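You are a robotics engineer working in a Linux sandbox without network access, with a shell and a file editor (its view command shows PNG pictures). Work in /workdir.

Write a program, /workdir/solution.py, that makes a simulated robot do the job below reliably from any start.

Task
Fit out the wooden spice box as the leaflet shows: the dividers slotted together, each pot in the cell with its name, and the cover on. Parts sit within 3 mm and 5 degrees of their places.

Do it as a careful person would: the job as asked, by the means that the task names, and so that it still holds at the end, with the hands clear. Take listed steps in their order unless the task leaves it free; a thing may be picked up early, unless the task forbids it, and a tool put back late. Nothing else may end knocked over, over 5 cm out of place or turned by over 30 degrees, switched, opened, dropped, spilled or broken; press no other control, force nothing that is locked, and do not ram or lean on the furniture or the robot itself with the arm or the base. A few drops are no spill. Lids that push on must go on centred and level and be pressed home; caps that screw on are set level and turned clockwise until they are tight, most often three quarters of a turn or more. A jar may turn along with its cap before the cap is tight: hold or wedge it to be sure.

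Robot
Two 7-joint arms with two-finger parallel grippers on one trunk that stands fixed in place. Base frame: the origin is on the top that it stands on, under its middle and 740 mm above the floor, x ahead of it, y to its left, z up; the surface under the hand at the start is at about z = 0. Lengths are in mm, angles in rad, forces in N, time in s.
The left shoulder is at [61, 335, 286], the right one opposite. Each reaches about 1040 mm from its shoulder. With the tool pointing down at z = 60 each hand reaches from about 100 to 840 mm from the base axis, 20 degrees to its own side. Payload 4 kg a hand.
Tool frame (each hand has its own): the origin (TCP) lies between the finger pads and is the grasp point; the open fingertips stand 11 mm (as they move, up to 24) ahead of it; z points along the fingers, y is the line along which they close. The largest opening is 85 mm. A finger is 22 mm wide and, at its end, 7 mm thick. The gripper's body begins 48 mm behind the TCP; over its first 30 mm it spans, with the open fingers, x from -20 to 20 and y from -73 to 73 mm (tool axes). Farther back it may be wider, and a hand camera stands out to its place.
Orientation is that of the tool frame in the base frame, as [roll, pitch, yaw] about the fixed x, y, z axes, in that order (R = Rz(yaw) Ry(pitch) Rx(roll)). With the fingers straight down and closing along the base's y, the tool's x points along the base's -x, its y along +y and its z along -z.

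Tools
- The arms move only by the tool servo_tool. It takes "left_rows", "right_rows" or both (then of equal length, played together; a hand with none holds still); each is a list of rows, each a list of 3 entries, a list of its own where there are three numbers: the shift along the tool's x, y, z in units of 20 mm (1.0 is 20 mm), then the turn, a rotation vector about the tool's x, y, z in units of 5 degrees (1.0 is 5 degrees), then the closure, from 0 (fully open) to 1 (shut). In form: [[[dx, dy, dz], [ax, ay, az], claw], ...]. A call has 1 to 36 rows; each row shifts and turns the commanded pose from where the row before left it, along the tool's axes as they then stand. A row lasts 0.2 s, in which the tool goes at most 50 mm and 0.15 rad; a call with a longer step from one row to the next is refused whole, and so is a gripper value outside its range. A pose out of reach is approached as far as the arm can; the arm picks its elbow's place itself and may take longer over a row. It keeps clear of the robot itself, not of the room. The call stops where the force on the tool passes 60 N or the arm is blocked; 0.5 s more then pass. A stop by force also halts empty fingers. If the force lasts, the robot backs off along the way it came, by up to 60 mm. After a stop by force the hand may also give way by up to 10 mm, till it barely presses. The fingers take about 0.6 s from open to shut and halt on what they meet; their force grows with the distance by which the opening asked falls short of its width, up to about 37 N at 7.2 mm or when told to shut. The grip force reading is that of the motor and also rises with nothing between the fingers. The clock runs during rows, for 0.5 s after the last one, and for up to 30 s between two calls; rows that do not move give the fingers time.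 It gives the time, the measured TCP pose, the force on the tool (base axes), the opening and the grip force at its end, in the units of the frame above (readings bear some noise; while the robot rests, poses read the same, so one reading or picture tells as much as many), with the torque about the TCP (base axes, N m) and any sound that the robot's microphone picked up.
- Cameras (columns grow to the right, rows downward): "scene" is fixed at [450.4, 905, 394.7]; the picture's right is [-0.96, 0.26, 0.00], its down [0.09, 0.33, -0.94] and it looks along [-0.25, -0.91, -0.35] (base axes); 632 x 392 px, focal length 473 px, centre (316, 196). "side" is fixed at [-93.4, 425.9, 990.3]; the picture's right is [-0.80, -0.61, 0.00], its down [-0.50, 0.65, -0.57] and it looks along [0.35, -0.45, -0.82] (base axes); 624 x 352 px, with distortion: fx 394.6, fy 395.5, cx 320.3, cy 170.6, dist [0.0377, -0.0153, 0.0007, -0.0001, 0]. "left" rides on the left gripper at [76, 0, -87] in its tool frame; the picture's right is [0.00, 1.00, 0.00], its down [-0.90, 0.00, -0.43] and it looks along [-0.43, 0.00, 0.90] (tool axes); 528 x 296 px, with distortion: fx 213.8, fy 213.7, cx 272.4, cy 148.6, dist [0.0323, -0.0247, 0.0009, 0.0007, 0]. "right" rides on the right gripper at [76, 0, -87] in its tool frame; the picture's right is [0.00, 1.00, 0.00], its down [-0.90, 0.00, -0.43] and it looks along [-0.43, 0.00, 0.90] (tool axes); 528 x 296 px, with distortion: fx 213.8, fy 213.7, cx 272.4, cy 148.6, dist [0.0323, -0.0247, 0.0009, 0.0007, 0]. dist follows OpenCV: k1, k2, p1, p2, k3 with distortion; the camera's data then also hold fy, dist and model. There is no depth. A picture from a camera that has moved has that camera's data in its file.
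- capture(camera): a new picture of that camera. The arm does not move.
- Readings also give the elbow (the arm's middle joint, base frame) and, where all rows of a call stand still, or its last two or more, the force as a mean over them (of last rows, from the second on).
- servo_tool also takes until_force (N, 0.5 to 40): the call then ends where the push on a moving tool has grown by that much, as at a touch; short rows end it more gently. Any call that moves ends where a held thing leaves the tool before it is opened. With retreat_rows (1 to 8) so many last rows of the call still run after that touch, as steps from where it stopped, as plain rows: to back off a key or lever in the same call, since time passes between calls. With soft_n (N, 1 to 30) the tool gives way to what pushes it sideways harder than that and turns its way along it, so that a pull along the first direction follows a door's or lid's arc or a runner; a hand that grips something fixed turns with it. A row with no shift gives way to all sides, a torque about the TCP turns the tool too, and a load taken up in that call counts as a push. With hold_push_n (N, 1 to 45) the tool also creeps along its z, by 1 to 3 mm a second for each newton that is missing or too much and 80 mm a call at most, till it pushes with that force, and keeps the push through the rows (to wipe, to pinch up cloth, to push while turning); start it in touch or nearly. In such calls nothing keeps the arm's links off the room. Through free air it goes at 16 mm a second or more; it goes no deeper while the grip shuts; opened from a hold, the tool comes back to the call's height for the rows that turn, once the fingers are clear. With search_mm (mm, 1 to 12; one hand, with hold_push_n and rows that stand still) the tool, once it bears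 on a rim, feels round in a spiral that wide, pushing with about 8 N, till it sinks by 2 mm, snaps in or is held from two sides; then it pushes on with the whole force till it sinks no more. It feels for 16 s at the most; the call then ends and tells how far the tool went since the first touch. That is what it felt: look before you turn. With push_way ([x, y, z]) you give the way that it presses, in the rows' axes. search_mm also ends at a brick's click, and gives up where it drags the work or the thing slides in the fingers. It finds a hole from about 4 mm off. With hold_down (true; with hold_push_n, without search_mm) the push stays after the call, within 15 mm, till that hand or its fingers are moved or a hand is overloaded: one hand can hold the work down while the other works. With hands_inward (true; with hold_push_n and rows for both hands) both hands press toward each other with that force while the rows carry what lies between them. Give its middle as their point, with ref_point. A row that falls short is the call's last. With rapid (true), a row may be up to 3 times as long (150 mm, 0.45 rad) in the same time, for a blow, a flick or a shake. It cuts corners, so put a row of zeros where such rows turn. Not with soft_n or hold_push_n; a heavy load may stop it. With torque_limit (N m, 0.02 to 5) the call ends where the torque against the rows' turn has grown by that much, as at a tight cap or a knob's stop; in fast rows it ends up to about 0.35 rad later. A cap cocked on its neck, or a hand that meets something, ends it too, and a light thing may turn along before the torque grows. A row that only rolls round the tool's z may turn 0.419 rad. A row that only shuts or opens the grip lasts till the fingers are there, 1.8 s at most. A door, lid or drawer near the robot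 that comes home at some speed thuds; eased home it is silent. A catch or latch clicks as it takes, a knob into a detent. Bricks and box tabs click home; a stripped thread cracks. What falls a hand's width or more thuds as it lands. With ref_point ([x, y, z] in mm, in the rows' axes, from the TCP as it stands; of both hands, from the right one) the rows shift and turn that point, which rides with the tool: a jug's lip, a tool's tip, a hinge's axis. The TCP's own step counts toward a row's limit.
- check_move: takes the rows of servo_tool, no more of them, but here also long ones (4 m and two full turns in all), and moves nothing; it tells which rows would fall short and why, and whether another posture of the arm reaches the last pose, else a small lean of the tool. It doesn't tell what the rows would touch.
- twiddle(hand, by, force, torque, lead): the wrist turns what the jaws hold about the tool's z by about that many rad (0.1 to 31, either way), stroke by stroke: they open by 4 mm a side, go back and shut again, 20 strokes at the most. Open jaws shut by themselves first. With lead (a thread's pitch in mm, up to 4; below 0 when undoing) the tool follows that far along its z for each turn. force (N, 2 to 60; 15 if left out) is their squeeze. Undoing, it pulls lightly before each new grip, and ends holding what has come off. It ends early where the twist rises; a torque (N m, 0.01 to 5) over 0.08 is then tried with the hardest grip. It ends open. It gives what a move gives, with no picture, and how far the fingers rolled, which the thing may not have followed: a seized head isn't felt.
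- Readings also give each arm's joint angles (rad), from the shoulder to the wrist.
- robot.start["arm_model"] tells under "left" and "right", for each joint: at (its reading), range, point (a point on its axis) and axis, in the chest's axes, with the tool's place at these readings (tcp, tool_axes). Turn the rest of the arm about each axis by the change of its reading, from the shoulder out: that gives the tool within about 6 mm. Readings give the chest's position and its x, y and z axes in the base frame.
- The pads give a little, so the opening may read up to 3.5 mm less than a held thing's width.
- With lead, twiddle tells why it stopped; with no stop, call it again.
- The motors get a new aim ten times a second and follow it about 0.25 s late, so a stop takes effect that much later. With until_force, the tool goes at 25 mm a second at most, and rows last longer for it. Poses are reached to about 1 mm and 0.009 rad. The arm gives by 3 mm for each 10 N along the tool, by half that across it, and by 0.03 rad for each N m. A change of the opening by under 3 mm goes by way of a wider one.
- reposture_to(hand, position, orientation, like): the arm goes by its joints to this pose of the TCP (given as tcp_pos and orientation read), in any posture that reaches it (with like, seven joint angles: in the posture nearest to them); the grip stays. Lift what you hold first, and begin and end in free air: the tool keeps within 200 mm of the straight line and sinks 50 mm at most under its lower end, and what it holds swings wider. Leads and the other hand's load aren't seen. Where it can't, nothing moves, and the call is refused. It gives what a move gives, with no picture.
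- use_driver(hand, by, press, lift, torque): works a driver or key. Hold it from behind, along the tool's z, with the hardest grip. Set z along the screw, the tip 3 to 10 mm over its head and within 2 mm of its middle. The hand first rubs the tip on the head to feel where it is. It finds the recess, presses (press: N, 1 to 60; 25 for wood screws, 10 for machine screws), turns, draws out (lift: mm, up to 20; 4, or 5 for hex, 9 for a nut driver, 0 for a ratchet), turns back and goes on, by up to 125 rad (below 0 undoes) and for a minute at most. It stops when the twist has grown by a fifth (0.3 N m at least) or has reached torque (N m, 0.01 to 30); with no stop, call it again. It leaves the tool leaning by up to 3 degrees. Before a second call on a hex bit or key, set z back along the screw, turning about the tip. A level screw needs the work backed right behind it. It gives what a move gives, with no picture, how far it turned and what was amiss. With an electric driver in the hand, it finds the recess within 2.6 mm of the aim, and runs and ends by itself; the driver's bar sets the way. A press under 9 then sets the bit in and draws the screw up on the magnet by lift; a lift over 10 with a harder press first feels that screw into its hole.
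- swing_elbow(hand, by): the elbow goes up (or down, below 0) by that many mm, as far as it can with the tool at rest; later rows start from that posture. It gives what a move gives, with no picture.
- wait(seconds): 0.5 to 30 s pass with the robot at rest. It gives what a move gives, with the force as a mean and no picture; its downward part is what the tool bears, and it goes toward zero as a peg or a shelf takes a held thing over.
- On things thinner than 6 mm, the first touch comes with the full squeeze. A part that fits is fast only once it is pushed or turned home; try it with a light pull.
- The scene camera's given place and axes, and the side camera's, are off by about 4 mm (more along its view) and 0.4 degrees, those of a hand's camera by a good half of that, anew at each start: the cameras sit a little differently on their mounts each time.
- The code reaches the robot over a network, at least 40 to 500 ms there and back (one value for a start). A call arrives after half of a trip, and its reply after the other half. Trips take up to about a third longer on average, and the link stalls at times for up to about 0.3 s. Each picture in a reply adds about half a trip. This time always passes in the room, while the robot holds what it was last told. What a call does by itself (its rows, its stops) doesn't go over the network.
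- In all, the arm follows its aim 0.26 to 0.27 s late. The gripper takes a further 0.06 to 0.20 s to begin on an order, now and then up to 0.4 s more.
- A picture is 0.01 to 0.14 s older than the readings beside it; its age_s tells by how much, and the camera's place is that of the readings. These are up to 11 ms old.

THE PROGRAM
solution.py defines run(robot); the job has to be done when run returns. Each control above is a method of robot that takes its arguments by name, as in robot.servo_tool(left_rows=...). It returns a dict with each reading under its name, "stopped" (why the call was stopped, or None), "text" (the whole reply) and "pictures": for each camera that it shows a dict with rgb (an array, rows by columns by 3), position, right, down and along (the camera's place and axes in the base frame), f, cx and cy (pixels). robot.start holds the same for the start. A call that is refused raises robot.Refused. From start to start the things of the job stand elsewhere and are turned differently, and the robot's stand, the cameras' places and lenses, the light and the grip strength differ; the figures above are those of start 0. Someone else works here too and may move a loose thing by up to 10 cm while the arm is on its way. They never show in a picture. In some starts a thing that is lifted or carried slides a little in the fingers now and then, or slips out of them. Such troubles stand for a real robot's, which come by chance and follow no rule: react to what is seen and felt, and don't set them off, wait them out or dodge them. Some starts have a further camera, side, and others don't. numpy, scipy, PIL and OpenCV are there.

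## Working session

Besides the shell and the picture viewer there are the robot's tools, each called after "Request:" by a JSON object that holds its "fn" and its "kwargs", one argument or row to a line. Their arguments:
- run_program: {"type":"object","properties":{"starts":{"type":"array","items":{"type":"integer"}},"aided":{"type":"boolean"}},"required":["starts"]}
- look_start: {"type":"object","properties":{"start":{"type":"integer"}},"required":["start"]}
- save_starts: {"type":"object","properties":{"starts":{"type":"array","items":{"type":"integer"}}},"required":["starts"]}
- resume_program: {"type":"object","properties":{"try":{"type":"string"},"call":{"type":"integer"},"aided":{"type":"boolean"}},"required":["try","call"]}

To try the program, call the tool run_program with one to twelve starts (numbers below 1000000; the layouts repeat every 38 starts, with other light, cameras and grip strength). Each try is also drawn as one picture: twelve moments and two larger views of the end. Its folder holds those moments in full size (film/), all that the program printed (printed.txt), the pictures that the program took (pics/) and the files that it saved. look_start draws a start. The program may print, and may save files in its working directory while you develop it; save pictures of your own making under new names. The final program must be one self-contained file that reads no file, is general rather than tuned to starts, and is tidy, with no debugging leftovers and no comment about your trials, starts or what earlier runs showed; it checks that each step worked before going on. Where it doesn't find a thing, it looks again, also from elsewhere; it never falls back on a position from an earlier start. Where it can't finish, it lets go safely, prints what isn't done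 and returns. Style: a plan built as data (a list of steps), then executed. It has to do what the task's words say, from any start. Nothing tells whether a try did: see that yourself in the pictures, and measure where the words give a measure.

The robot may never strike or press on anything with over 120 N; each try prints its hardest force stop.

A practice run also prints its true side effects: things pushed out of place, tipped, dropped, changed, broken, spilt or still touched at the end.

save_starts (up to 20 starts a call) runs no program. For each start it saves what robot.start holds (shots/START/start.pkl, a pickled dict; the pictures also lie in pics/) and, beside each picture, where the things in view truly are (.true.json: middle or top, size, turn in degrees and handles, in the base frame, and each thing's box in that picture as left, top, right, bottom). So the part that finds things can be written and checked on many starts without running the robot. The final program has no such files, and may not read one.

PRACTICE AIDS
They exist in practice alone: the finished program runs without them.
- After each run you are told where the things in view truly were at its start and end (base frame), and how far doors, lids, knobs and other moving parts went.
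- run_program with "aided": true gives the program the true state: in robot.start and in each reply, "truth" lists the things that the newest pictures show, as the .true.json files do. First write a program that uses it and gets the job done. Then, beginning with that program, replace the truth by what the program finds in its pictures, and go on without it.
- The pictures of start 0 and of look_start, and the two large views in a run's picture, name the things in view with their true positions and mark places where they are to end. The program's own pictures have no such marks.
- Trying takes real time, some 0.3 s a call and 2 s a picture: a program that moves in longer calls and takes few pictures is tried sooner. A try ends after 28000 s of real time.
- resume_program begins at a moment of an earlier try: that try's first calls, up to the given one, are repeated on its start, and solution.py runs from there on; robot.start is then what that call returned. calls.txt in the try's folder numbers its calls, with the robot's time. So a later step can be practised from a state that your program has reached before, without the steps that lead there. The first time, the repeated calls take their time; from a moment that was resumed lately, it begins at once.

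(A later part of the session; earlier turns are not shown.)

```bash
cd /workdir; sed -n 1,400p src/f_job.py
```

```text
# ---------------------------------------------------------------------------------------------
# How the parts are held
# ---------------------------------------------------------------------------------------------
# width: between the pads; opening: to come and go; aim: height over its place at which a part is
# lined up; gates: heights at which it has to be free of touch; press: the force that seats it;
# slack: how far over its place it may seem to be when it is down.
Handling = namedtuple("Handling", "width opening aim gates press slack")
DIVIDER = Handling(DIVIDER_THICKNESS, 15, 33, (27, 23), 8, 2.5)
EDGEWISE = DIVIDER._replace(width=DIVIDER_HEIGHT, opening=34)
POT = Handling(2 * POT_RADIUS, 58, 6, (), 5, 7)
HANDLING = {"long": DIVIDER, "short": DIVIDER, "cover": Handling(2 * KNOB_RADIUS, 44, 11, (4,), 10, 2.5),
            **dict.fromkeys(CELLS, POT)}
HOVER, NEAR = 100.0, 28.0                       # how far back from a grip the hand stops to look
TAKING = 28.0                                   # the opening with which a hand takes a divider from the other
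SLIPS = [(0, 2, 0), (0, 8, 0), (6, 0, 0), (-6, 0, 0),       # along the tool's x and z, and degrees about its y
         *[(0, 3, way * angle) for angle in (10, 20, 32, 45) for way in (1, -1)]]
EASY_LEANS, STEEP_LEANS, ALL_LEANS = range(-30, 31, 10), range(-60, 61, 15), range(-150, 151, 15)
IN_GUIDES = np.array([0.1, 0.2, 8, 0.003, 0.08, 0.002])     # how far a slotted divider may give, in its own axes
IN_HAND = np.array([4, 1, 2, 0.01, 0.05, 0.02])             # how far a part may give, in the tool's axes


def grips_of(kind, leans):
    """Tool poses in a part's frame; the tool may lean about the line along which the fingers close."""
    grips = []
    for lean in np.array(leans) * DEG:
        if kind in DIVIDER_HALF:
            yaws, touch, beyond = (0, 180), (-18, 0, DIVIDER_HEIGHT / 2 - 9), 7 - 9 * abs(np.sin(lean))
        elif kind == "cover":
            yaws, touch, beyond = range(0, 360, 30), (0, 0, KNOB_TOP - 7), 10 - 9 * abs(np.sin(lean))
        else:
            yaws, touch, beyond = range(0, 360, 15), (0, 0, POT_HEIGHT / 2 + 16 * np.cos(lean)), 5.5
        grips += [turn(z=yaw * DEG) @ shift(*touch) @ DOWN @ turn(y=lean)
                  @ shift(z=beyond - fingertip(HANDLING[kind].width)) for yaw in yaws]
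    return np.array(grips)


def edge_grips(kind):
    """Tool poses just short of a lying divider's long edges, toward one end, which leaves room for a second hand."""
    choices = grid(np.arange(36, DIVIDER_HALF[kind] - 5, 10), (-1, 1), (-1, 1), (0, np.pi), np.array(EASY_LEANS) * DEG)
    return np.array([shift(end * x) @ turn(x=face * 90 * DEG) @ turn(z=yaw) @ shift(z=-5) @ turn(y=lean)
                     @ shift(z=-fingertip(DIVIDER_HEIGHT) - 11 * abs(np.tan(lean))) for x, end, face, yaw, lean in choices])


END_GRIPS = np.array([flat(0, 0, POT_HEIGHT / 2, yaw * DEG) @ turn(y=90 * DEG) @ turn(z=side * 90 * DEG)
                      @ shift(z=-8 - fingertip(POT_HEIGHT)) for yaw, side in grid(range(0, 360, 15), (-1, 1))])


OFFERS = np.array([flat(x, y, z, yaw * DEG) @ turn(x=roll * DEG) for x, y, z, yaw, roll in grid(
    (240, 320, 400), (-120, 0, 120), (170, 250, 330), (-40, -20, 0, 20, 40, 140, 160, 180, 200, 220), (-45, 45))])


def handling_of(kind, grip):
    return EDGEWISE if kind in DIVIDER_HALF and abs(grip[2, 1]) > 0.9 else HANDLING[kind]


def balls_round(thing):
    """Balls that fill a thing, as rows of x, y, z, radius."""
    low, high = thing.shape.low, thing.shape.high
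    if thing.kind in CELLS:
        return np.c_[carry(thing.pose, np.vstack([ring(16, 10, 8), ring(16, 38, 8)])), np.full(16, 10)]
    radius = 13.0
    axes = [np.linspace(a + radius, b - radius, int((b - a) / 24) + 1) if b - a > 2 * radius else [(a + b) / 2]
            for a, b in zip(low, high)]
    centres = carry(thing.pose, grid(*axes[:2], axes[2][:1]))
    return np.c_[centres, np.full(len(centres), radius)]


# ---------------------------------------------------------------------------------------------
# What is where
# ---------------------------------------------------------------------------------------------
PARKED = {"left": pointing_down((440, -45, 700), 135 * DEG, 60 * DEG), "right": HOMES["right"]}
LOOKOUTS = [[("right", pointing_down((350, -224, 430), 90 * DEG)),
             ("right", pointing_down((350, -540, 430), 90 * DEG, 30 * DEG)), ("right", HOMES["right"]),
             ("left", HOMES["left"]), ("left", pointing_down((300, 170, 440), 90 * DEG, -20 * DEG))],
            [("right", pointing_down((450, -540, 380), 150 * DEG)), ("right", pointing_down((230, -580, 380), 0)),
             ("right", pointing_down((280, -100, 380), 180 * DEG)),
             ("left", pointing_down((300, 330, 400), 180 * DEG))]]
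TABLE = (450, -110), (540, 790), 4              # the middle, half size and cell of a chart of all within reach
KINDS = {"box": "box", "cover": "cover", "long divider": "long", "left divider": "short", "right divider": "short",
         **{name: name for name in CELLS}}


def viewpoints(point, leans, offsets):
    """Tool poses, turned every way and at these leans, with the camera at these offsets from a point."""
    return np.array([pointing_down(point, yaw * DEG, lean * DEG) @ shift(*offset - CAMERA_AT)
                     for yaw in range(0, 360, 20) for lean in leans for offset in np.array(offsets)])


class Scene:
    """The two arms and what they know of the things on the table."""

    def __init__(self, robot):
        self.robot = robot
        self.arms = {side: Arm(robot, side) for side in ("left", "right")}
        self.things = {}
        self.placed = {}                        # poses in the box's frame of the parts that are in it
        self.held = self.grip = None            # the name of what the working arm holds; its pose in the tool frame
        self.arm = self.arms["right"]
        self.table = None                       # the chart of the survey
        self.fixed = [capsule([0, 0, 0], [0, 0, 40], 70), capsule([0, 0, 80], [-200, 0, 900], 45)]
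        self.fixed += [capsule(arm.shoulder * [1, 1, 0], arm.shoulder, 52) for arm in self.arms.values()]

    def others(self, name):
        return [thing for other, thing in self.things.items() if other != name]

    def solids(self, but=None):
        """The floor and all that stands on it; only for a divider may the fingers go lower than the boards."""
        return [wall([0, 0, -1], 0 if KINDS.get(but) in DIVIDER_HALF else -BOARD_Z), *self.fixed,
                *[thing.distance for name, thing in self.things.items() if name not in (but, self.held)]]

    def partner(self, arm):
        return self.arms["left" if arm.side == "right" else "right"]

    def obstacles(self, arm, but=None):
        """What an arm has to avoid once the other one is parked."""
        return self.solids(but) + self.partner(arm).solids(PARKED[self.partner(arm).side], 25)

    # -- getting about --
    def rise(self):
        """Bring both hands from wherever they start to above everything."""
        for side in ("right", "left"):
            self.arm = self.arms[side]
            self.arm.go_home()

    def travel(self, arm, pose):
        held = [self.things[self.held].distance] if self.held and arm is not self.arm else []
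        arm.go(pose, self.solids() + self.partner(arm).solids() + held)

    def park(self, arm):
        if not arm.at(PARKED[arm.side]):
            self.travel(arm, PARKED[arm.side])

    def go(self, pose):
        """Move the working arm, with the other one out of its way."""
        self.park(self.partner(self.arm))
        self.travel(self.arm, pose)

    def look_at(self, point, height=200, slant=0.55, roll=None, arms=None, away=0):
        """Look at a point from so high over it and at this slant, with the camera so far away from where it is."""
        poses = viewpoints(point, (0, -20, 20, -40, 40), [(slant * height, 0, -height)])
        moved = np.linalg.norm((poses - self.arm.pose)[:, :3] @ np.r_[CAMERA_AT, 1], axis=-1)
        options = []
        for arm in arms or self.arms.values():
            costs = arm.costs([poses], self.obstacles(arm), arm.gap) + 2 * (arm is not self.arm)
            costs += 0.7 * np.abs(arm.roll(poses) - (arm.roll(arm.pose) if roll is None else roll))
            costs += 0.15 * np.maximum(away - moved, 0)
            options += [(costs[k], arm, poses[k]) for k in np.argsort(costs)[:3] if np.isfinite(costs[k])]
        for _, self.arm, pose in sorted(options, key=lambda option: option[0]):
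            if arms is None:
                self.calibrate()
            try:
                self.go(pose)
                return self.arm.look()
            except Trouble as trouble:
                print(trouble)
        raise Trouble(f"no camera gets to see the place {np.round(point)}")

    def post_watcher(self):
        """Bring the other hand to where its camera sees the held divider's side."""
        watcher, thing = self.partner(self.arm), self.things[self.held]
        point = thing.middle * [1, 1, 0] + [0, 0, 60]
        offsets = grid([0.4], [-0.6, 0, 0.6], [-1])
        poses = viewpoints(point, range(-45, 76, 15), np.vstack([far * unit(offsets) for far in (220, 280, 360)]))
        sights = poses[:, :3] @ np.r_[CAMERA_AT, 1] - point
        solids = self.solids() + self.arm.solids(margin=15) + self.arm.solids(shift(z=-70) @ self.arm.pose, 15)
        costs = watcher.costs([poses], solids, watcher.gap) + 0.04 * np.linalg.norm(sights, axis=-1)
        costs += 40 * np.maximum(0.62 - np.abs(unit(sights) @ thing.pose[:3, 1]), 0)
        costs += 40 * np.maximum(np.abs(unit(sights)[:, 2] - 0.6) - 0.15, 0)
        for k in np.argsort(costs)[:min(np.isfinite(costs).sum(), 150)]:
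            if watcher.route(watcher.pose, poses[k], solids) is not None:
                return self.travel(watcher, poses[k])
        raise Trouble(f"the {watcher.side} camera doesn't get to see the {self.held}")

    def side_view(self):
        """The other hand's view of the held divider, made to agree with the box where that is in it."""
        watcher = self.partner(self.arm)
        if watcher.at(PARKED[watcher.side]):
            self.post_watcher()
        view, eye = watcher.look(), copy.copy(watcher.eye)
        view.hide([carry(self.arm.pose, corners) for corners in finger_outlines(self.arm.gap) + HAND_OUTLINES])
        view.eye = eye
        if fit(copy.copy(self.things["box"]), [view], self.others("box"), FIXED, (7, 4, 2.5, 2), calibrate=eye) < 0.4:
            view.eye = watcher.eye
        return view

    def look_again(self, point, height=200):
        """Look at a point from another side than the working hand's camera does now."""
        roll = self.arm.roll(self.arm.pose)
        return self.look_at(point, height, roll=roll - np.copysign(0.85, roll), arms=[self.arm], away=80)

    def calibrate(self):
        """Learn how the working arm's camera sits, from looks at the box from several sides."""
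        arm, box, views = self.arm, self.things["box"], []
        if arm.eye.calibrated:
            return
        way = np.sign(arm.roll(arm.pose)) or 1.0
        for height, slant, roll in ((200, 0.3, 1.5), (200, 0.75, 0), (140, 0.35, 0), (180, 0.3, -1.5)):
            before = box.middle
            views.append(self.look_at(before, height, slant, way * roll, [arm]))
            self.find("box", views[-1])
            box.pose = flat(*box.pose[:2, 3], 0, yaw_of(box.pose))
            if len(views) > 1 and np.linalg.norm(box.middle - before) > 14:
                raise Trouble("the box has moved")
        if fit(box, views, self.others("box"), reaches=(10, 7, 4, 2.5, 2), calibrate=arm.eye) < 0.5:
            arm.eye.correction = np.eye(4)
            raise Trouble("the looks at the box don't agree")
        arm.eye.calibrated = True

    # -- finding things --
    def look_out(self, lookouts):
        views = []
        for side, pose in sorted(lookouts, key=lambda lookout: lookout[0] != self.arm.side):
            try:
                self.arm = self.arms[side]
                self.go(pose)
                views.append(self.arm.look())
            except Trouble as trouble:
                print(trouble)
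        return views

    def survey(self):
        """Look over the whole table and find all things."""
        views = []
        for lookouts in LOOKOUTS:
            views += self.look_out(lookouts)
            try:
                return self.take_stock(views)
            except Lost as lost:
                print(lost)
        raise Trouble("not all things were found")

    def take_stock(self, views):
        def best(name, pattern, yaws, z=0.0, least=0.5):
            score, pose = Chart(rest, *TABLE).best(pattern, yaws * DEG, shift(z=z))
            if score < least:
                raise Lost(name)
            return pose

        def note(name, *sought):
            self.things[name] = Thing(KINDS[name], best(name, *sought))
            return [view.beside([self.things[name]]) for view in rest]

        rest = views
        if "leaflet" not in self.things:
            foot = best("leaflet", leaflet_pattern(), np.arange(-165, -14, 1.5), least=0.7)
            self.fixed += [wall(*side) for side in walls(Chart(views, *TABLE), foot)] + [Thing("stand", foot).distance]
            self.things["leaflet"] = Thing("leaflet", foot @ turn(x=-LEAFLET_LEAN))
        rest = [view.beside([self.things["leaflet"]]) for view in views]
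        rest = note("cover", PATTERNS["cover"], np.arange(0, 180, 5), COVER_REST)
        rest = note("box", EMPTY_BOX, np.arange(0, 360, 6))
        for name, kind in KINDS.items():
            if kind in DIVIDER_HALF:
                rest = note(name, PATTERNS[kind], np.arange(0, 180, 3), RACK_Z)
        table = Chart(rest, *TABLE)
        self.take_stock_of_pots(views, table)
        self.table = table

    def take_stock_of_pots(self, views, table):
        """Look closely at the likely places till all pots are found, and name them by colour and label."""
        known = [thing for name, thing in self.things.items() if name not in CELLS]
        places = pot_places(table, known)
        places = places[np.min([solid(np.c_[places, np.full(len(places), 40)]) for solid in self.fixed], 0) > 15]
        pots, close = [], []
        for place in places[:len(CELLS) + 3]:
            if len(pots) == len(CELLS) or any(np.linalg.norm(pot.middle[:2] - place) < 35 for pot in pots):
                continue
            view = self.look_at(np.r_[place, 30])
            found = [(*find_pot([view], place, known + pots), view)]
            if found[0][0] < 0.6:
                view = self.look_again(np.r_[place, 30])
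                found.append((*find_pot([view], place, known + pots), view))
            share, pose, view = best_of(found)
            if share > 0.42:
                pots.append(Thing("salt", pose))
                close.append(view)
        if len(pots) < len(CELLS):
            raise Lost("last pot")
        labels = [[read_label(name, pot.pose, view) for name in CELLS] for pot, view in zip(pots, close)]
        scores = [np.log(np.array([*spice_scores(pot.pose, views + close).values()]) + 0.02)
                  + 8 * np.maximum([clearness for clearness, _ in row], LEGIBLE) for pot, row in zip(pots, labels)]
        for name, row in zip(CELLS, linear_sum_assignment(np.transpose(scores), maximize=True)[1]):
            clearness, pose = labels[row][list(CELLS).index(name)]
            self.things[name] = Thing(name, pose if clearness > LEGIBLE else pots[row].pose)

    def refine(self, name, view, reaches=(4, 2.5, 2), least=0.0):
        """Correct a thing's pose from a view, unless less than a share of its edges fit; give that share."""
        thing, others = copy.copy(self.things[name]), self.others(name)
        if name in CELLS:
            share, thing.pose = fit_pot(name, [thing.pose], [view], others, reaches)
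        else:
            level = name != "cover" and view.eye.calibrated
            share = fit(thing, [view], others, ON_TABLE if level else PROPPED, reaches)
        if share >= least:
            self.move(name, thing.pose)
        return share

    def move(self, name, pose):
        """Note a thing's new pose; the box takes along what is in it."""
        self.things[name].pose = pose
        if name == "box":
            for part, place in self.placed.items():
                self.things[part].pose = pose @ place

    def locate_pot(self, name, view):
        pot, others = self.things[name], self.others(name)
        if self.refine(name, view, (7, 4, 2.5, 2), least=0.5) >= 0.5:
            return
        for place in pot_places(Chart([view.beside(others)], pot.middle[:2], 170, 3), others)[:2]:
            share, pose = find_pot([view], place, others, name)
            unmoved = np.linalg.norm(Thing(name, pose).middle - pot.middle) < 10
            if share > 0.3 and unmoved or share > 0.45 and spice_scores(pose, [view])[name] > 0.1:
                return self.move(name, pose)
        raise Lost(name)

    def locate(self, name, view):
        """Find a thing in a close view, though it may have been shifted by a hand's width."""
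        if name in CELLS:
            return self.locate_pot(name, view)
        thing = self.things[name]
        before, (slope, roll) = thing.pose, slope_and_roll(thing.pose)
        fits = [(self.refine(name, view, (6, 4, 2.5, 2)), thing.pose)]
        if fits[0][0] < 0.65 or thing.kind in DIVIDER_HALF:
            chart, yaws = Chart([view.beside(self.others(name))], before[:2, 3], 240, 3), np.arange(-45, 46, 3) * DEG
            guess = chart.best(PATTERNS[thing.kind], yaw_of(before) + yaws, shift(z=before[2, 3]) @ slope)[1]
            self.move(name, guess @ roll)
            fits.append((self.refine(name, view, (12, 8, 5, 3, 2)), thing.pose))
        share, pose = best_of(fits)
        self.move(name, pose if share > 0.45 else before)
        if share <= 0.45:
            raise Lost(name)

    def find(self, name, view):
        """Locate a thing in a view, or else from higher up and another side."""
        try:
            self.locate(name, view)
        except Lost:
            self.locate(name, self.look_again(self.things[name].middle, 290))

    def search(self, name, place):
        """Look at a place from three sides for a thing that may lie anyhow; say whether it is there."""
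        thing, others, point = self.things[name], self.others(name), np.r_[place, 20]
        views, arms = [], self.arms.values() if name == "box" else None
        for roll in np.copysign(1.1, self.arm.roll(self.arm.pose)) * np.array([1, 0, -1]):
            views.append(self.look_at(point, 220, roll=roll, arms=arms, away=80 * bool(views)))
            arms = [self.arm]
        chart = Chart([view.beside(others) for view in views], place, 240, 3)
        if name in CELLS:
            fits = [find_pot(views, place, others, name, (24, 35, 46, 58, 80))
                    for place in pot_places(chart, rises=(0, 25, 50))[:3]]
            fits = [(share, pose) for share, pose in fits if spice_scores(pose, views)[name] > 0.05]
        else:
            fits = [fit_fallen(thing.kind, fallen_poses(thing, chart)[:3], views, others)]
        share, pose = best_of(fits or [(0.0, None)])
        if share > 0.45:
            self.move(name, pose)
        return share > 0.45

    def seek(self, name):
        """Look for a thing that has fallen or gone: round its last place, and then all over the table."""
        thing, views = self.things[name], []
        if self.search(name, thing.middle[:2]):
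            return
        for lookouts in LOOKOUTS:
            views += [view.beside(self.others(name)) for view in self.look_out(lookouts)]
            chart = Chart(views, *TABLE)
            places = pot_places(chart)[:3] if name in CELLS else [fallen_poses(thing, chart)[0][:2, 3]]
            if any(self.search(name, place) for place in places):
                return
        raise Trouble(f"the {name} is nowhere to be seen")


# ---------------------------------------------------------------------------------------------
# The work
# ---------------------------------------------------------------------------------------------
class Job(Scene):
    def __init__(self, robot):
        super().__init__(robot)
        self.origin = self.handling = None      # where the held part came from, and how it is held
        self.lost = []                          # the names of things that have to be looked for
        self.tried, self.failed = None, []      # the tool pose being worked at; those at which trouble came up

    # -- choosing --
    def costs(self, arm, name, poses, handling, least=0.0):
        """How awkward it is to take or leave a part at each of these tool poses."""
        costs = arm.costs([poses, poses @ shift(z=-NEAR), poses @ shift(z=-HOVER), shift(z=SAFE_Z) @ poses],
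                          self.obstacles(arm, but=name), handling.opening, least)
        for pose in self.failed:
            costs += 5 * (np.abs(poses - pose)[:, :3] < [0.3, 0.3, 0.3, 50]).all((1, 2))
        return costs

    def choose(self, name, grips, goals, least, arms=None):
        """The arm, grip and goal with which a part is moved most easily, or None."""
        picks, handling, options = self.things[name].pose @ grips, handling_of(KINDS[name], grips[0]), []
        for arm in arms or self.arms.values():
            costs = self.costs(arm, name, picks, handling, least) + 1.0 * (not arm.eye.calibrated)
            costs += 0.3 * np.abs(arm.roll(picks) - arm.roll(arm.pose)) if arm is self.arm else 1.5
            costs += 1.5 * np.abs(grips[:, 1, 1]) * (name == "cover") + 2 * (name in CELLS and arm.side == "left")
            good = np.argsort(costs)[:min(np.isfinite(costs).sum(), 50)]
            for goal in goals if len(good) else ():
                total = costs[good] + self.costs(arm, name, goal @ grips[good], handling)
```

```bash
cd /workdir; sed -n 400,810p src/f_job.py
```

```text
                total = costs[good] + self.costs(arm, name, goal @ grips[good], handling)
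                options.append((-total.min(), arm, grips[good[total.argmin()]], goal))
        best = best_of(options or [(-np.inf,)])
        return best[1:] if np.isfinite(best[0]) else None

    def free_spots(self, name, arm):
        """Level poses on bare table with room for a part, some near an arm's base and some far from it."""
        bare, size = (self.table.map("table", 0) > 0.5).astype(np.uint8), self.things[name].shape.high[0]
        margin = self.table.cell * cv2.distanceTransform(cv2.medianBlur(bare, 5), cv2.DIST_L2, 3)[::6, ::6].ravel()
        points = np.c_[self.table.places[::6, ::6].reshape(-1, 2), np.full(len(margin), 30)][margin > size + 17]
        room = np.min([solid(points) for solid in self.solids(but=name)[1:]], 0) - size
        reach = np.linalg.norm((points - arm.shoulder)[:, :2], axis=-1)
        costs = 0.3 * np.linalg.norm(points - self.things["box"].middle, axis=-1) + 4 * np.maximum(95 - room, 0)
        spots, free = [], room > 25
        for wanted in (350, 450, 520, 560, 600, 640):
            if free.any():
                spots.append(points[free][(costs + 3 * np.abs(reach - wanted))[free].argmin()])
                free &= np.linalg.norm(points - spots[-1], axis=-1) > 90
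        return [flat(*spot[:2], 0, yaw * DEG) for spot in spots for yaw in range(0, 360, 15)]

    def lying_spots(self, name, spots):
        """Poses in which a pot lies at one of these spots and can then be stood up at one of them."""
        arm, grips = self.arms["right"], grips_of(name, STEEP_LEANS)
        grips = grips[np.abs(grips[:, 1, 1]) > 0.99]
        standing = np.min([self.costs(arm, name, spot @ grips, POT) for spot in spots], 0)
        lying = [spot @ shift(z=POT_RADIUS) @ turn(y=90 * DEG) @ shift(z=-POT_HEIGHT / 2) for spot in spots]
        costs = np.array([(standing + self.costs(arm, name, pose @ grips, POT)).min() for pose in lying])
        return [pose for pose, cost in zip(lying, costs) if cost < costs.min() + 3]

    def plan(self, step):
        """Arm, grip and goal for a step.

        A pot that can't go straight in is first stood or laid on the table; a lying divider is only lifted.
        """
        name, thing = step.name, self.things[step.name]
        grips, goals = grips_of(thing.kind, EASY_LEANS), self.things["box"].pose @ step.places
        for least in (0, -6):                   # where there is no other way, a finger may brush past a neighbour
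            choice = self.choose(name, grips, goals, least)
            if choice is None and thing.kind in DIVIDER_HALF:
                givers = [self.partner(arm) for arm in self.arms.values()
                          if np.isfinite(self.costs(arm, name, goals[0] @ grips, DIVIDER)).any()]
                choice = (self.choose(name, edge_grips(thing.kind), [thing.pose], least, givers)
                          or self.choose(name, edge_grips(thing.kind), [thing.pose], least))
            if choice is None and name in CELLS:
                spots = self.free_spots(name, self.arms["right"])
                choice = (self.choose(name, grips_of(name, STEEP_LEANS), spots, least)
                          or self.choose(name, np.r_[grips_of(name, ALL_LEANS), END_GRIPS],
                                         self.lying_spots(name, spots), least))
            if choice:
                return choice
        raise Trouble(f"no hand can move the {name}")

    def plan_hand_over(self, step):
        """The pose in which a divider is best held out to the other hand, and that hand's grip and goal."""
        giver, taker, options = self.arm, self.partner(self.arm), []
        holds, own, other = OFFERS @ inverse(self.grip), hand_balls(giver.gap), hand_balls(TAKING)
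        holding = giver.costs([holds, holds @ shift(z=-HOVER)], self.solids(), giver.gap) + 0.01 * OFFERS[:, 2, 3]
        for grip, place in itertools.product(grips_of(KINDS[step.name], (0, -20, 20)), step.places):
            if (cdist(own[:, :3], carry(self.grip @ grip, other[:, :3])) - own[:, 3:] - other[:, 3]).min() > 10:
                takes, goal = OFFERS @ grip, self.things["box"].pose @ place
                apart = (giver.wrist(holds) - taker.wrist(takes)) @ unit(giver.shoulder - taker.shoulder)
                total = (holding + taker.costs([takes, takes @ shift(z=-HOVER)], self.solids(), TAKING)
                         + self.costs(taker, step.name, goal @ grip[None], DIVIDER) + np.where(apart > 300, 0, np.inf))
                options.append((-total.min(), OFFERS[total.argmin()], grip, goal))
        if np.isinf(best_of(options or [(-np.inf,)])[0]):
            raise Trouble(f"the {step.name} can't be handed over")
        return best_of(options)[1:]

    def resting_place(self):
        """Where the held part is best put down the way it was taken: on bare table, or where it came from."""
        taken = Thing(KINDS[self.held], self.origin)
        level = shift(*-taken.middle[:2], -taken.corners[..., 2].min()) @ taken.pose
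        arms = self.arms.values() if self.handling is EDGEWISE else [self.arm]
        goals = np.array([taken.pose] + [spot @ level for arm in arms for spot in self.free_spots(self.held, arm)])
        costs = sum(self.costs(arm, self.held, goals @ inverse(self.grip), self.handling).clip(0, np.inf if arm is self.arm else 15)
                    for arm in arms)
        costs[0] += 20 * (self.held != "cover")
        return goals[costs.argmin()]

    # -- picking up --
    def hover(self, step):
        """Bring a hand to where it sees a step's part and can go straight on to grip it; give grip and goal."""
        thing = self.things[step.name]
        for looks in range(6):
            arm, grip, goal = self.plan(step)
            self.handling, self.tried = handling_of(thing.kind, grip), thing.pose @ grip
            if looks and arm is self.arm and arm.at(self.tried @ shift(z=-HOVER), 25, 20 * DEG):
                return grip, goal
            for self.arm in (self.partner(arm), arm) if self.handling is EDGEWISE else (arm,):
                self.calibrate()
            arm.opening = self.handling.opening
            self.go(self.tried @ shift(z=-HOVER))
            self.find(step.name, arm.look())
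        raise Trouble(f"no steady grip on the {step.name} was found")

    def pick_up(self, step):
        """Take a step's part; give the pose where it is to go."""
        name, thing, (grip, goal) = step.name, self.things[step.name], self.hover(step)
        arm = self.arm
        arm.slide(thing.pose @ grip @ shift(z=-NEAR))
        view = arm.look()
        for _ in range(3):
            if self.refine(name, view) < 0.3:
                raise Trouble(f"the {name} has moved")
            error = untwist(inverse(view.tool) @ thing.pose @ grip)
            if np.linalg.norm(error[:3]) < 2.2 and np.linalg.norm(error[3:5]) < 3 * DEG:
                break
            if arm.feel(error, 8):
                raise Trouble(f"the fingers met something at the {name}")
            view = arm.look()
        self.origin, self.grip = thing.pose, inverse(view.tool) @ thing.pose
        if self.handling is EDGEWISE:
            self.straddle()
        if self.handling is EDGEWISE or name in CELLS:
            self.grip = shift(y=-carry(self.grip, (thing.shape.low + thing.shape.high) / 2)[1]) @ self.grip
        self.placed.pop(name, None)
        self.take(name)
        if arm.step([0, 0, 30], rows=5, rest=0, until_force=20):
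            raise Trouble(f"the {name} doesn't come up freely")
        return goal

    def straddle(self):
        """Feel down past a lying divider's edges, and stop just off what it lies on."""
        arm, before = self.arm, self.arm.pose
        if arm.send([np.r_[0, 0, 1, 0, 0, 0]] * 12, until_force=4):
            arm.send([np.r_[0, 0, -1, 0, 0, 0], np.zeros(6)])
        self.grip = inverse(arm.pose) @ before @ self.grip

    def take(self, name):
        arm = self.arm
        self.held, arm.width, arm.load = name, self.handling.width, balls_round(Thing(KINDS[name], self.grip))
        arm.set_opening(0)

    def hand_over(self, step):
        """Pass a divider that is held by its edges to the other hand, which takes it upright; give its goal."""
        giver, taker, thing = self.arm, self.partner(self.arm), self.things[step.name]
        offer, grip, goal = self.plan_hand_over(step)
        self.go(offer @ inverse(self.grip))
        thing.pose, taker.opening = giver.pose @ self.grip, TAKING
        self.travel(taker, thing.pose @ grip @ shift(z=-HOVER))
        self.check_hold(self.glance())
        taker.slide(thing.pose @ grip @ shift(z=-NEAR))
        if not taker.feel(untwist(inverse(taker.pose) @ thing.pose @ grip), 5):
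            taker.set_opening(0)
        if not taker.holds(DIVIDER.width):
            taker.set_opening(TAKING)
            taker.slide(taker.pose @ shift(z=-HOVER))
            raise Trouble(f"the {taker.side} hand didn't get the {step.name}")
        giver.release(45)
        giver.slide(giver.pose @ shift(z=-HOVER))
        self.arm, self.handling, self.grip = taker, DIVIDER, inverse(grip)
        thing.pose, self.origin = taker.pose @ self.grip, shift(*self.origin[:2, 3], RACK_Z)
        self.take(step.name)
        return goal

    def glance(self):
        """A look by the working hand, with the held part noted where it should be."""
        view = self.arm.look()
        self.things[self.held].pose = view.tool @ self.grip
        return view

    def check_hold(self, view):
        """See how the held part sits in the fingers.

        Its own hand sees a divider edge-on, and a pot mirrors too much for small changes to be believed.
        """
        thing, others, glassy = self.things[self.held], self.others(self.held), self.held in CELLS
        views = [view, self.side_view()] if thing.kind in DIVIDER_HALF else [view]
        axes, before = view.tool @ shift(z=fingertip(self.arm.gap) - 8), thing.pose
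        centre, fits = thing.middle, []

        def attempt(slip, freedom, bonus):
            thing.pose = axes @ slip @ inverse(axes) @ before
            share = fit(thing, views, others, freedom, (7, 4, 2.5, 2), axes)
            worth = merit(thing, share, views, others, centre) / 500 if glassy else share
            fits.append((worth + bonus, share, thing.pose))
            return share

        freedom, bonus, enough = (FIXED, 0.42, 0.45) if glassy else (IN_HAND, 0.03, 0.75)
        if attempt(np.eye(4), freedom, bonus) < enough:
            for x, z, angle in SLIPS:
                attempt(shift(x, 0, z) @ turn(y=angle * DEG), IN_HAND, 0)
        thing.pose = best_of(fits)[2]
        clearness, pose = read_label(self.held, thing.pose, view) if glassy else (0.0, None)
        if clearness > LEGIBLE:
            thing.pose = shift(*(thing.pose - pose)[:3, 3]) @ pose
        elif max(share for _, share, _ in fits) < 0.33:
            raise Trouble(f"the {self.held} sits askew in the fingers")
        self.grip = inverse(view.tool) @ thing.pose

    # -- setting down --
    def line_up(self, place, height, tries=4):
        """Bring the held part to so high over its place in the box, by what the camera shows of both.

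        Gives the height reached, or None if the part is too far off to be righted down there.
        """
        arm, thing = self.arm, self.things[self.held]
        foot = [0, 0, thing.shape.low[2]]
        for left in reversed(range(tries)):
            view = self.glance()
            if self.refine("box", view, least=0.6) < 0.25:
                return None
            self.check_hold(view)
            goal = shift(z=height) @ self.things["box"].pose @ place
            rotation = untwist(goal @ inverse(thing.pose))[3:]
            coarse = 1.5 * DEG if thing.kind in CELLS else 0.62 * GRID_RAD
            rotation = np.round(rotation / GRID_RAD) * GRID_RAD * (np.abs(rotation) > coarse)
            turned = shift(*view.tool[:3, 3]) @ turn(*rotation) @ shift(*-view.tool[:3, 3]) @ thing.pose
            error = carry(goal, foot) - carry(turned, foot)
            if np.linalg.norm(rotation) > 6 * DEG or np.linalg.norm(error[:2]) > 10:
                return None
            if not left or (np.abs(error[:2]).max() < 0.62 * GRID_MM and not rotation.any()):
                return height - error[2]
            arm.step(np.round(error / GRID_MM) * GRID_MM, rotation, rows=1 + int(np.linalg.norm(rotation) / 0.05))

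    def lower(self, height, handling):
        """Lower the held part from this height over its place; say whether it got there."""
        arm = self.arm
        arm.step([0, 0, 0], rest=2)
        level, free = arm.pose[2, 3] - height, arm.force
        for gate in handling.gates:
            way = np.round(level + gate - arm.pose[2, 3])
            arm.step([0, 0, way], rows=int(abs(way) / 2) + 1, rest=3)
            if (arm.force - free)[2] > 2.5:
                return False
        if arm.pose[2, 3] - level > 10:
            way = np.round(level + 3 - arm.pose[2, 3])
            arm.step([0, 0, way], rows=int(-way / 2.5) + 1, rest=0, until_force=handling.press)
        way = int(level - 6 - arm.pose[2, 3])
        arm.step([0, 0, way], rows=max(abs(way), 1), rest=0, until_force=handling.press)
        return arm.pose[2, 3] - level < handling.slack

    def approach(self, place):
        """Carry the held part over its place in the box and down to where it is lined up."""
        arm, name, box = self.arm, self.held, self.things["box"]
        foot = (box.pose @ place)[2, 3] + self.things[name].shape.low[2]

        def over(height):
            return shift(z=height) @ box.pose @ place @ inverse(self.grip)

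        for _ in range(4):
            self.tried = over(0)
            self.go(over(SAFE_Z + 15 - foot))
            view = self.glance()
            self.find("box", view)
            if arm.at(over(SAFE_Z + 15 - foot), 20, 6 * DEG):
                self.check_hold(view)
            if arm.at(over(SAFE_Z + 15 - foot), 20, 6 * DEG):
                break
        else:
            raise Trouble(f"the {name} doesn't get over its place")
        arm.slide(over(SAFE_Z - 20 - foot))
        way = untwist(inverse(arm.pose) @ over(HANDLING[KINDS[name]].aim))
        return not arm.send([way / 10] * 10 + [np.zeros(6)], until_force=6)

    def set_in(self, place):
        """Put the held part in its place in the box; if it meets something, try again a little to the side."""
        arm, handling, near = self.arm, HANDLING[KINDS[self.held]], False
        for x, y in ((0, 0), (0, 0), (0, 0), (0.8, 0), (-0.8, 0), (0, 0.8), (0, -0.8), (1.6, 0), (-1.6, 0)):
            near = near or self.approach(place)
            height = self.line_up(place @ shift(x, y), handling.aim) if near else None
            near, top = height is not None, arm.pose[2, 3]
            if near and self.lower(height, handling):
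                self.let_go()
                return
            arm.step([0, 0, np.round(top - arm.pose[2, 3]) if near else 45], rows=4)
        raise Trouble(f"the {self.held} doesn't go in")

    def set_aside(self, goal):
        """Put the held part down outside the box, or where the hand is if it doesn't get there."""
        arm = self.arm
        try:
            self.go(shift(z=SAFE_Z) @ goal @ inverse(self.grip))
            self.check_hold(self.glance())
            arm.slide(shift(z=SAFE_Z - 15) @ goal @ inverse(self.grip))
        except Trouble as trouble:
            print(trouble)
        height = (arm.pose @ self.grip - goal)[2, 3]
        if not arm.step([0, 0, 15 - height], rows=int(height / 6) + 1 if height < 200 else 34, rest=0, until_force=5):
            arm.step([0, 0, -30], rows=20, rest=0, until_force=5)
        self.let_go()

    def let_go(self):
        arm = self.arm
        self.things[self.held].pose, self.held = arm.pose @ self.grip, None
        arm.release(self.handling.opening)
        arm.follow([arm.pose, arm.pose @ shift(z=-NEAR), shift(z=35) @ arm.pose @ shift(z=-NEAR)], 0.5)

    def sits(self, step):
        """See whether a part is in one of its places, and note it if so; a near thing takes a second look."""
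        name, thing, box = step.name, self.things[step.name], self.things["box"]
        place = min(step.places, key=lambda place: np.abs(box.pose @ place - thing.pose)[:3, :3].sum())
        ends, offs = np.array([thing.shape.low, thing.shape.high, thing.shape.high * [1, -1, 1]]) * [1, 1, 0], []
        seen_before = name in self.placed
        for second, strict in enumerate(np.array([0.7, 1.0]) * (1.25 if seen_before else 1)):
            view = (self.look_again(thing.middle, 170) if second or thing.kind in DIVIDER_HALF
                    else self.look_at(thing.middle, 170) if seen_before else self.arm.look())
            if name != "cover":
                self.find("box", view)
            if thing.kind in DIVIDER_HALF:
                thing.pose = box.pose @ place
                share = fit(thing, [view], self.others(name), IN_GUIDES, axes=thing.pose)
            else:
                share = self.refine(name, view, (6, 4, 2.5, 2))
            if share < 0.4 or name in CELLS and read_label(name, thing.pose, view)[0] < LEGIBLE:
                continue
            offs.append(untwist(inverse(box.pose @ place) @ thing.pose))
            off = twist(np.mean(offs, 0))
            if (np.hypot(*off[:2, 3]) < (4 if name == "cover" else 2.1 * strict)
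                    and abs(yaw_of(off)) < 3.2 * DEG * strict and np.abs(carry(off, ends)[:, 2]).max() < 2.5):
                self.placed[name] = place @ off if name in CELLS else place
                return True
        self.placed.pop(name, None)
        return False

    def put(self, step):
        """One try at a step; say whether the part is in its place after it."""
        if self.table is None:
            self.survey()
        while self.lost:
            self.seek(self.lost[-1])
            self.lost.pop()
        if step.name in self.placed:
            return self.sits(step)
        goal = self.pick_up(step)
        if self.handling is EDGEWISE:
            goal = self.hand_over(step)
        place = inverse(self.things["box"].pose) @ goal
        if not any(np.allclose(place, other, atol=1e-3) for other in step.places):
            self.set_aside(goal)
            return False
        self.set_in(place)
        return self.sits(step)

    # -- when things go wrong --
    def recover(self):
        """Go up, and put down what is still in the hand."""
        arm = self.arm
        arm.step([0, 0, 0], rest=0)
        arm.step([0, 0, np.clip(SAFE_Z + 40 - arm.pose[2, 3], 0, 60)], rows=6)
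        if self.held:
            self.set_aside(self.resting_place())

    def note_drop(self):
        """The held part is gone, and is likely to lie under the hand."""
        arm = self.arm
        print(f"the {self.held} is not between the fingers")
        self.things[self.held].pose = shift(*(arm.pose @ self.grip - self.origin)[:2, 3]) @ self.origin
        self.lost.append(self.held)
        self.held = arm.load = arm.width = None
        arm.opening = self.handling.opening

    def attempt(self, action, *details):
        """Do something, and note what goes wrong."""
        try:
            return action(*details)
        except Dropped:
            self.note_drop()
        except (Trouble, self.robot.Refused) as trouble:
            print(trouble)
            if isinstance(trouble, Lost):
                self.lost.append(trouble.name)
            elif self.tried is not None:
                self.failed.append(self.tried)

    def carry_out(self, step, tries=10):
        """Do a step, starting afresh after trouble; say whether it is done."""
        for count in range(1, tries + 1):
            if not self.held and self.attempt(self.put, step):
                return True
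            self.attempt(self.recover)
            if count % 3 == 0 and self.table and step.name not in self.lost:
                self.lost.append(step.name)
        return False

    def stand_clear(self):
        for arm in (self.partner(self.arm), self.arm):
            self.attempt(self.park, arm)


# ---------------------------------------------------------------------------------------------
# The plan: the parts in the leaflet's order, each with its possible poses in the box's frame
# ---------------------------------------------------------------------------------------------
Step = namedtuple("Step", "name places")


def either_way(x, y, z, yaw):
    return [flat(x, y, z, yaw), flat(x, y, z, yaw + np.pi)]


POTS = [Step(name, [flat(x, y, FLOOR_Z, 0)]) for name, (x, y) in CELLS.items()]
PLAN = [Step("long divider", either_way(0, 0, SLOT_Z, 0)),
        Step("left divider", either_way(-CROSSING, 0, SLOT_Z, np.pi / 2)),
        Step("right divider", either_way(CROSSING, 0, SLOT_Z, np.pi / 2)),
        *POTS,
        *POTS,                                  # a part that is in already is only looked over, unless it has moved
        Step("cover", either_way(0, 0, SHOULDER_Z, 0))]


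def run(robot):
    job = Job(robot)
    job.rise()
    undone = list(PLAN)
    while undone and job.carry_out(undone[0]):
        print(f"The {undone.pop(0).name} is in its place.")
    job.stand_clear()
    if undone:
        print("Not done:", ", ".join(step.name for step in undone))
```

```bash
cd /workdir; cat tools/tr.sh tools/ev.sh tools/ed.py src/dev_drop.txt src/dev_rec.py; ls runs; bash tools/tr.sh 020_start2 137 150
```

```text
#!/bin/bash
# tr.sh RUN FROM TO : compact trace between call numbers
[ -n "$J" ] && X="s/JJ//" || X="s/J \\[[^]]*\\]//"
awk -v a=$2 -v b=${3:-99999} '/^#/{n=substr($1,2)+0} n>=a&&n<=b' /workdir/runs/$1/trace.txt | sed -E "$X" | sed -E 's/ \([0-9.]+s\)$//; s/ +/ /g; s/\[ /[/g' | cut -c1-${W:-150}
# ev.sh RUN PATTERN BEFORE AFTER : trace lines round the first matches
cd /workdir; grep -m${5:-1} -B$3 -A$4 "$2" runs/$1/trace.txt | sed -E 's/ J \[[^]]*\]//; s/  +/ /g; s/ F \[[^]]*\]//; s/\([0-9.]+s\)//; s/; the commanded.*//' | cut -c1-${W:-135}
"""edit helper: rep(file, old, new) / between(file, start, end, new)"""
def rep(f,old,new,n=1):
    p='/workdir/src/'+f; s=open(p).read(); assert s.count(old)>=1,('missing',old); assert n is None or s.count(old)==n,('count',s.count(old),old)
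    open(p,'w').write(s.replace(old,new))
def between(f,start,end,new):
    p='/workdir/src/'+f; s=open(p).read(); assert s.count(start)==1,('start',s.count(start),start); i=s.index(start); j=s.index(end,i+1) if end else len(s)
    open(p,'w').write(s[:i]+new+s[j:])

_DROPS = None; _ARMED = None
_approach = Job.approach
def approach(s, place):
    global _DROPS, _ARMED
    if _DROPS is None:
        rng = np.random.default_rng(int(abs(s.robot.start['left_tcp_pos'][0]) * 1000 + abs(s.things['box'].pose[0, 3])) + SALT)
        _DROPS = {n: rng.uniform(0.1, 1.15) for n in KINDS if rng.uniform() < (PDIV if 'div' in n else PPOT if n in CELLS else PCOV)}
    _ARMED = _DROPS.pop(s.held, None)
    return _approach(s, place)
Job.approach = approach
_send = Arm.send
def dsend(a, steps, **o):
    global _ARMED
    if _ARMED is None or not a.width or len(steps) < 3: return _send(a, steps, **o)
    if _ARMED > 1:
        _ARMED = (_ARMED - 1) * 6; return _send(a, steps, **o)
    k = int(_ARMED * len(steps)); _ARMED = None; w, a.width = a.width, None
    rows = a.rows(steps[:k]); a.opening = w + 14; rows += a.rows((list(steps[k:]) + [np.zeros(6)] * 3)[:3]); a.opening = 0
    a.robot.servo_tool(**{a.side + '_rows': rows[:36]}); a.width = w
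    print('TEST DROP', _JOB.held)
    return _send(a, [np.zeros(6)] * 5)
Arm.send = dsend


# ======================= development only =======================
import pickle, sys, time, traceback
np.set_printoptions(precision=1, suppress=True, linewidth=200)
_TR = None
_JOB = None
def _t(*a):
    if _TR is not None:
        print(*a, file=_TR, flush=True)
def _six(P):
    u = untwist(P); return np.r_[u[:3], u[3:] / DEG]
def _pv(P):
    return np.r_[P[:3, 3], yaw_of(P) / DEG, tilt_of(P) / DEG]
class Rec:
    def __init__(s, robot, out):
        s.robot, s.start, s.Refused, s.n, s.clock, s.out = robot, robot.start, robot.Refused, 0, 0, out
        if out: pickle.dump(('start', {}, robot.start, None), out)
    def __getattr__(s, name):
        def call(**k):
            s.n += 1
            try:
                r = getattr(s.robot, name)(**k)
            except s.Refused as e:
                _t('#%d' % s.n, name, 'REFUSED', e)
                if s.out: pickle.dump((name, k, str(e), None), s.out)
                raise
            j = _JOB
            who = [f.name for f in traceback.extract_stack()[:-1] if f.name not in ('w', 'call', 'send', 'follow', 'look', 'dsend', 'attempt')][-3:]
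            snap = dict(things={n: (t.kind, t.pose.copy()) for n, t in j.things.items()}, held=j.held, grip=j.grip, who=who,
                        placed=dict(j.placed), corr={a: j.arms[a].eye.correction for a in j.arms}) if name == 'capture' else None
            if s.out: pickle.dump((name, k, r, snap), s.out); s.out.flush()
            s.clock = r.get('clock', s.clock)
            side = k.get('hand') or k.get('camera') or ('left' if 'left_rows' in k else 'right')
            if name == 'capture':
                _t('#%d %.0fs PIC %s %s' % (s.n, s.clock, side, '>'.join(who)))
            else:
                rows = k.get(side + '_rows', [])
                _t('#%d %.0fs %s %s[%d]' % (s.n, s.clock, '>'.join(who), side[0], len(rows)), np.array(r[side + '_tcp_pos']), 'F', np.array(r[side + '_ft_force']),
                   'gap %.1f' % r[side + '_finger_gap'], 'J', np.array(r[side + '_joint angles']), ('STOP ' + str(r['stopped'])) if r['stopped'] else '',
                   ' '.join(l for l in r['text'].split('\n') if 'sound' in l.lower() or 'heard' in l.lower()))
            return r
        return call
def _wrap(cls, name, show):
    f = getattr(cls, name)
    def w(s, *a, **k):
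        t0 = time.process_time()
        try:
            r = f(s, *a, **k)
        except Trouble as e:
            _t('   !', name, type(e).__name__, e); raise
        _t('   ', name, show(s, r, *a), '(%.1fs)' % (time.process_time() - t0)); return r
    setattr(cls, name, w)
_wrap(Scene, 'refine', lambda s, r, n, *a: '%s %.2f %s' % (n, r, _pv(s.things[n].pose)))
_wrap(Scene, 'locate', lambda s, r, n, *a: '%s %s' % (n, _pv(s.things[n].pose)))
_cal = Scene.calibrate
def calibrate(s):
    was = s.arm.eye.calibrated; _cal(s)
    if not was: _t('    calibrated', s.arm.side, _six(s.arm.eye.correction))
Scene.calibrate = calibrate
_wrap(Scene, 'survey', lambda s, r: ''.join('\n        %s %s' % (n, _pv(t.pose)) for n, t in s.things.items()))
_wrap(Scene, 'search', lambda s, r, n, p: '%s at %s %s %s' % (n, p, r, _pv(s.things[n].pose)))
_wrap(Job, 'hand_over', lambda s, r, st: 'done')
_wrap(Job, 'check_hold', lambda s, r, v: 'grip %s' % _six(s.grip @ DOWN))
_wrap(Scene, 'side_view', lambda s, r: 'own' if r.eye is s.partner(s.arm).eye else _six(r.eye.correction))
_wrap(Job, 'line_up', lambda s, r, p, *a: 'height %s err %s' % (r if r is None else round(r, 1), _six(inverse(s.things['box'].pose @ p) @ s.things[s.held].pose)))
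_wrap(Job, 'lower', lambda s, r, *a: r)
_wrap(Job, 'plan', lambda s, r, st: '%s %s tool %s lean %.0f' % (st.name, r[0].side, (s.things[st.name].pose @ r[1])[:3, 3], np.degrees(np.arccos(-(s.things[st.name].pose @ r[1])[2, 2]))))
_wrap(Job, 'sits', lambda s, r, st: '%s %s %s' % (st.name, r, min((_six(inverse(s.things['box'].pose @ p) @ s.things[st.name].pose) for p in st.places), key=np.linalg.norm)))
_print = print
def print(*a, **k):
    _print(*a, **k)
    if 'file' not in k and _TR is not sys.stdout: _t('>>>', *a)
_init = Job.__init__
def _newinit(s, robot):
    global _JOB
    _JOB = s; _init(s, robot)
Job.__init__ = _newinit
_run = run
def run(robot, record=True):
    global _TR
    _TR = open('trace.txt', 'w') if record else sys.stdout
    rec = Rec(robot, open('rec.pkl', 'wb') if record else None)
    try:
        _run(rec)
    except Exception:
        _t(traceback.format_exc()); raise
    print('clock %.0f calls %d cpu %.0f' % (rec.clock, rec.n, time.process_time()))
003_start2
004_start0
005_start2
006_start2
007_start2
008_start13
008_start4
009_start1
009_start12
009_start19
009_start27
009_start3
009_start30
009_start6
009_start8
010_start2
010_start7
011_start2
011_start7
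012_start2
012_start4
013_start13
013_start19
013_start27
013_start6
014_start6
015_start13
015_start19
015_start3
015_start32
015_start8
015_start9
016_start19
017_start13
017_start19
018_start13
018_start19
019_start1
019_start12
019_start14
019_start20
019_start3
019_start30
019_start32
019_start33
019_start34
019_start37
019_start8
019_start9
020_start11
020_start2
020_start7
#137 301s PIC left seek>search>look_at
 search right divider at [333.4 -161.8] True [334.4 -164.5 20.6 0.1 11.6]
 plan right divider left tool [352.2 -160.3 40.8] lean 12
#138 320s go>travel>go l[18] [351. -139.9 139. ] F [-0.2 0.3 -0.4] gap 14.9 
#139 320s PIC left put>pick_up>hover
 refine right divider 1.00 [334.4 -164.4 20.6 0.2 11.6]
 refine right divider 0.73 [331.4 -160.5 20.6 0.2 11.6]
 locate right divider [334.4 -164.4 20.6 0.2 11.6]
 plan right divider left tool [352.2 -160.2 40.8] lean 12
#140 323s put>pick_up>slide l[5] [352.1 -154.3 67.9] F [-0.1 1. 0.6] gap 14.9 
#141 323s PIC left carry_out>put>pick_up
 refine right divider 0.69 [334.4 -165.3 20.6 0.8 11.6]
#142 326s put>pick_up>feel l[9] [351.4 -162.4 40.4] F [-0.5 0.2 0.3] gap 14.9 
#143 326s PIC left carry_out>put>pick_up
 refine right divider 0.54 [334.4 -164.3 20.6 -0.5 11.6]
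#144 327s pick_up>take>set_opening l[1] [352.1 -161.3 40.6] F [0.6 3.2 2. ] gap 5.5 
#145 329s put>pick_up>step l[5] [352.3 -161.2 70.8] F [-0.1 0.1 0.4] gap 4.1 
#146 331s go>travel>go l[6] [352. -163. 132.5] F [-0.1 -0.2 -0.6] gap 4.1 
#147 331s PIC left approach>approach>glance
 refine box 0.81 [334.5 -137.5 0. -89.4 0. ]
 locate box [334.5 -137.5 0. -89.4 0. ]
#148 334s post_watcher>travel>go r[10] [310.7 -318.3 173.5] F [-0.1 -0.3 0.2] gap 85.4 
#149 334s PIC right approach>check_hold>side_view
 side_view [2.1 0.1 -1.4 -0.1 0.1 0. ]
 check_hold grip [-17.8 -1.6 19.2 1. 0.3 -178.5]
#150 337s approach>approach>slide l[4] [352.5 -170.9 96.7] F [0. 0.9 0.2] gap 4.1 
```

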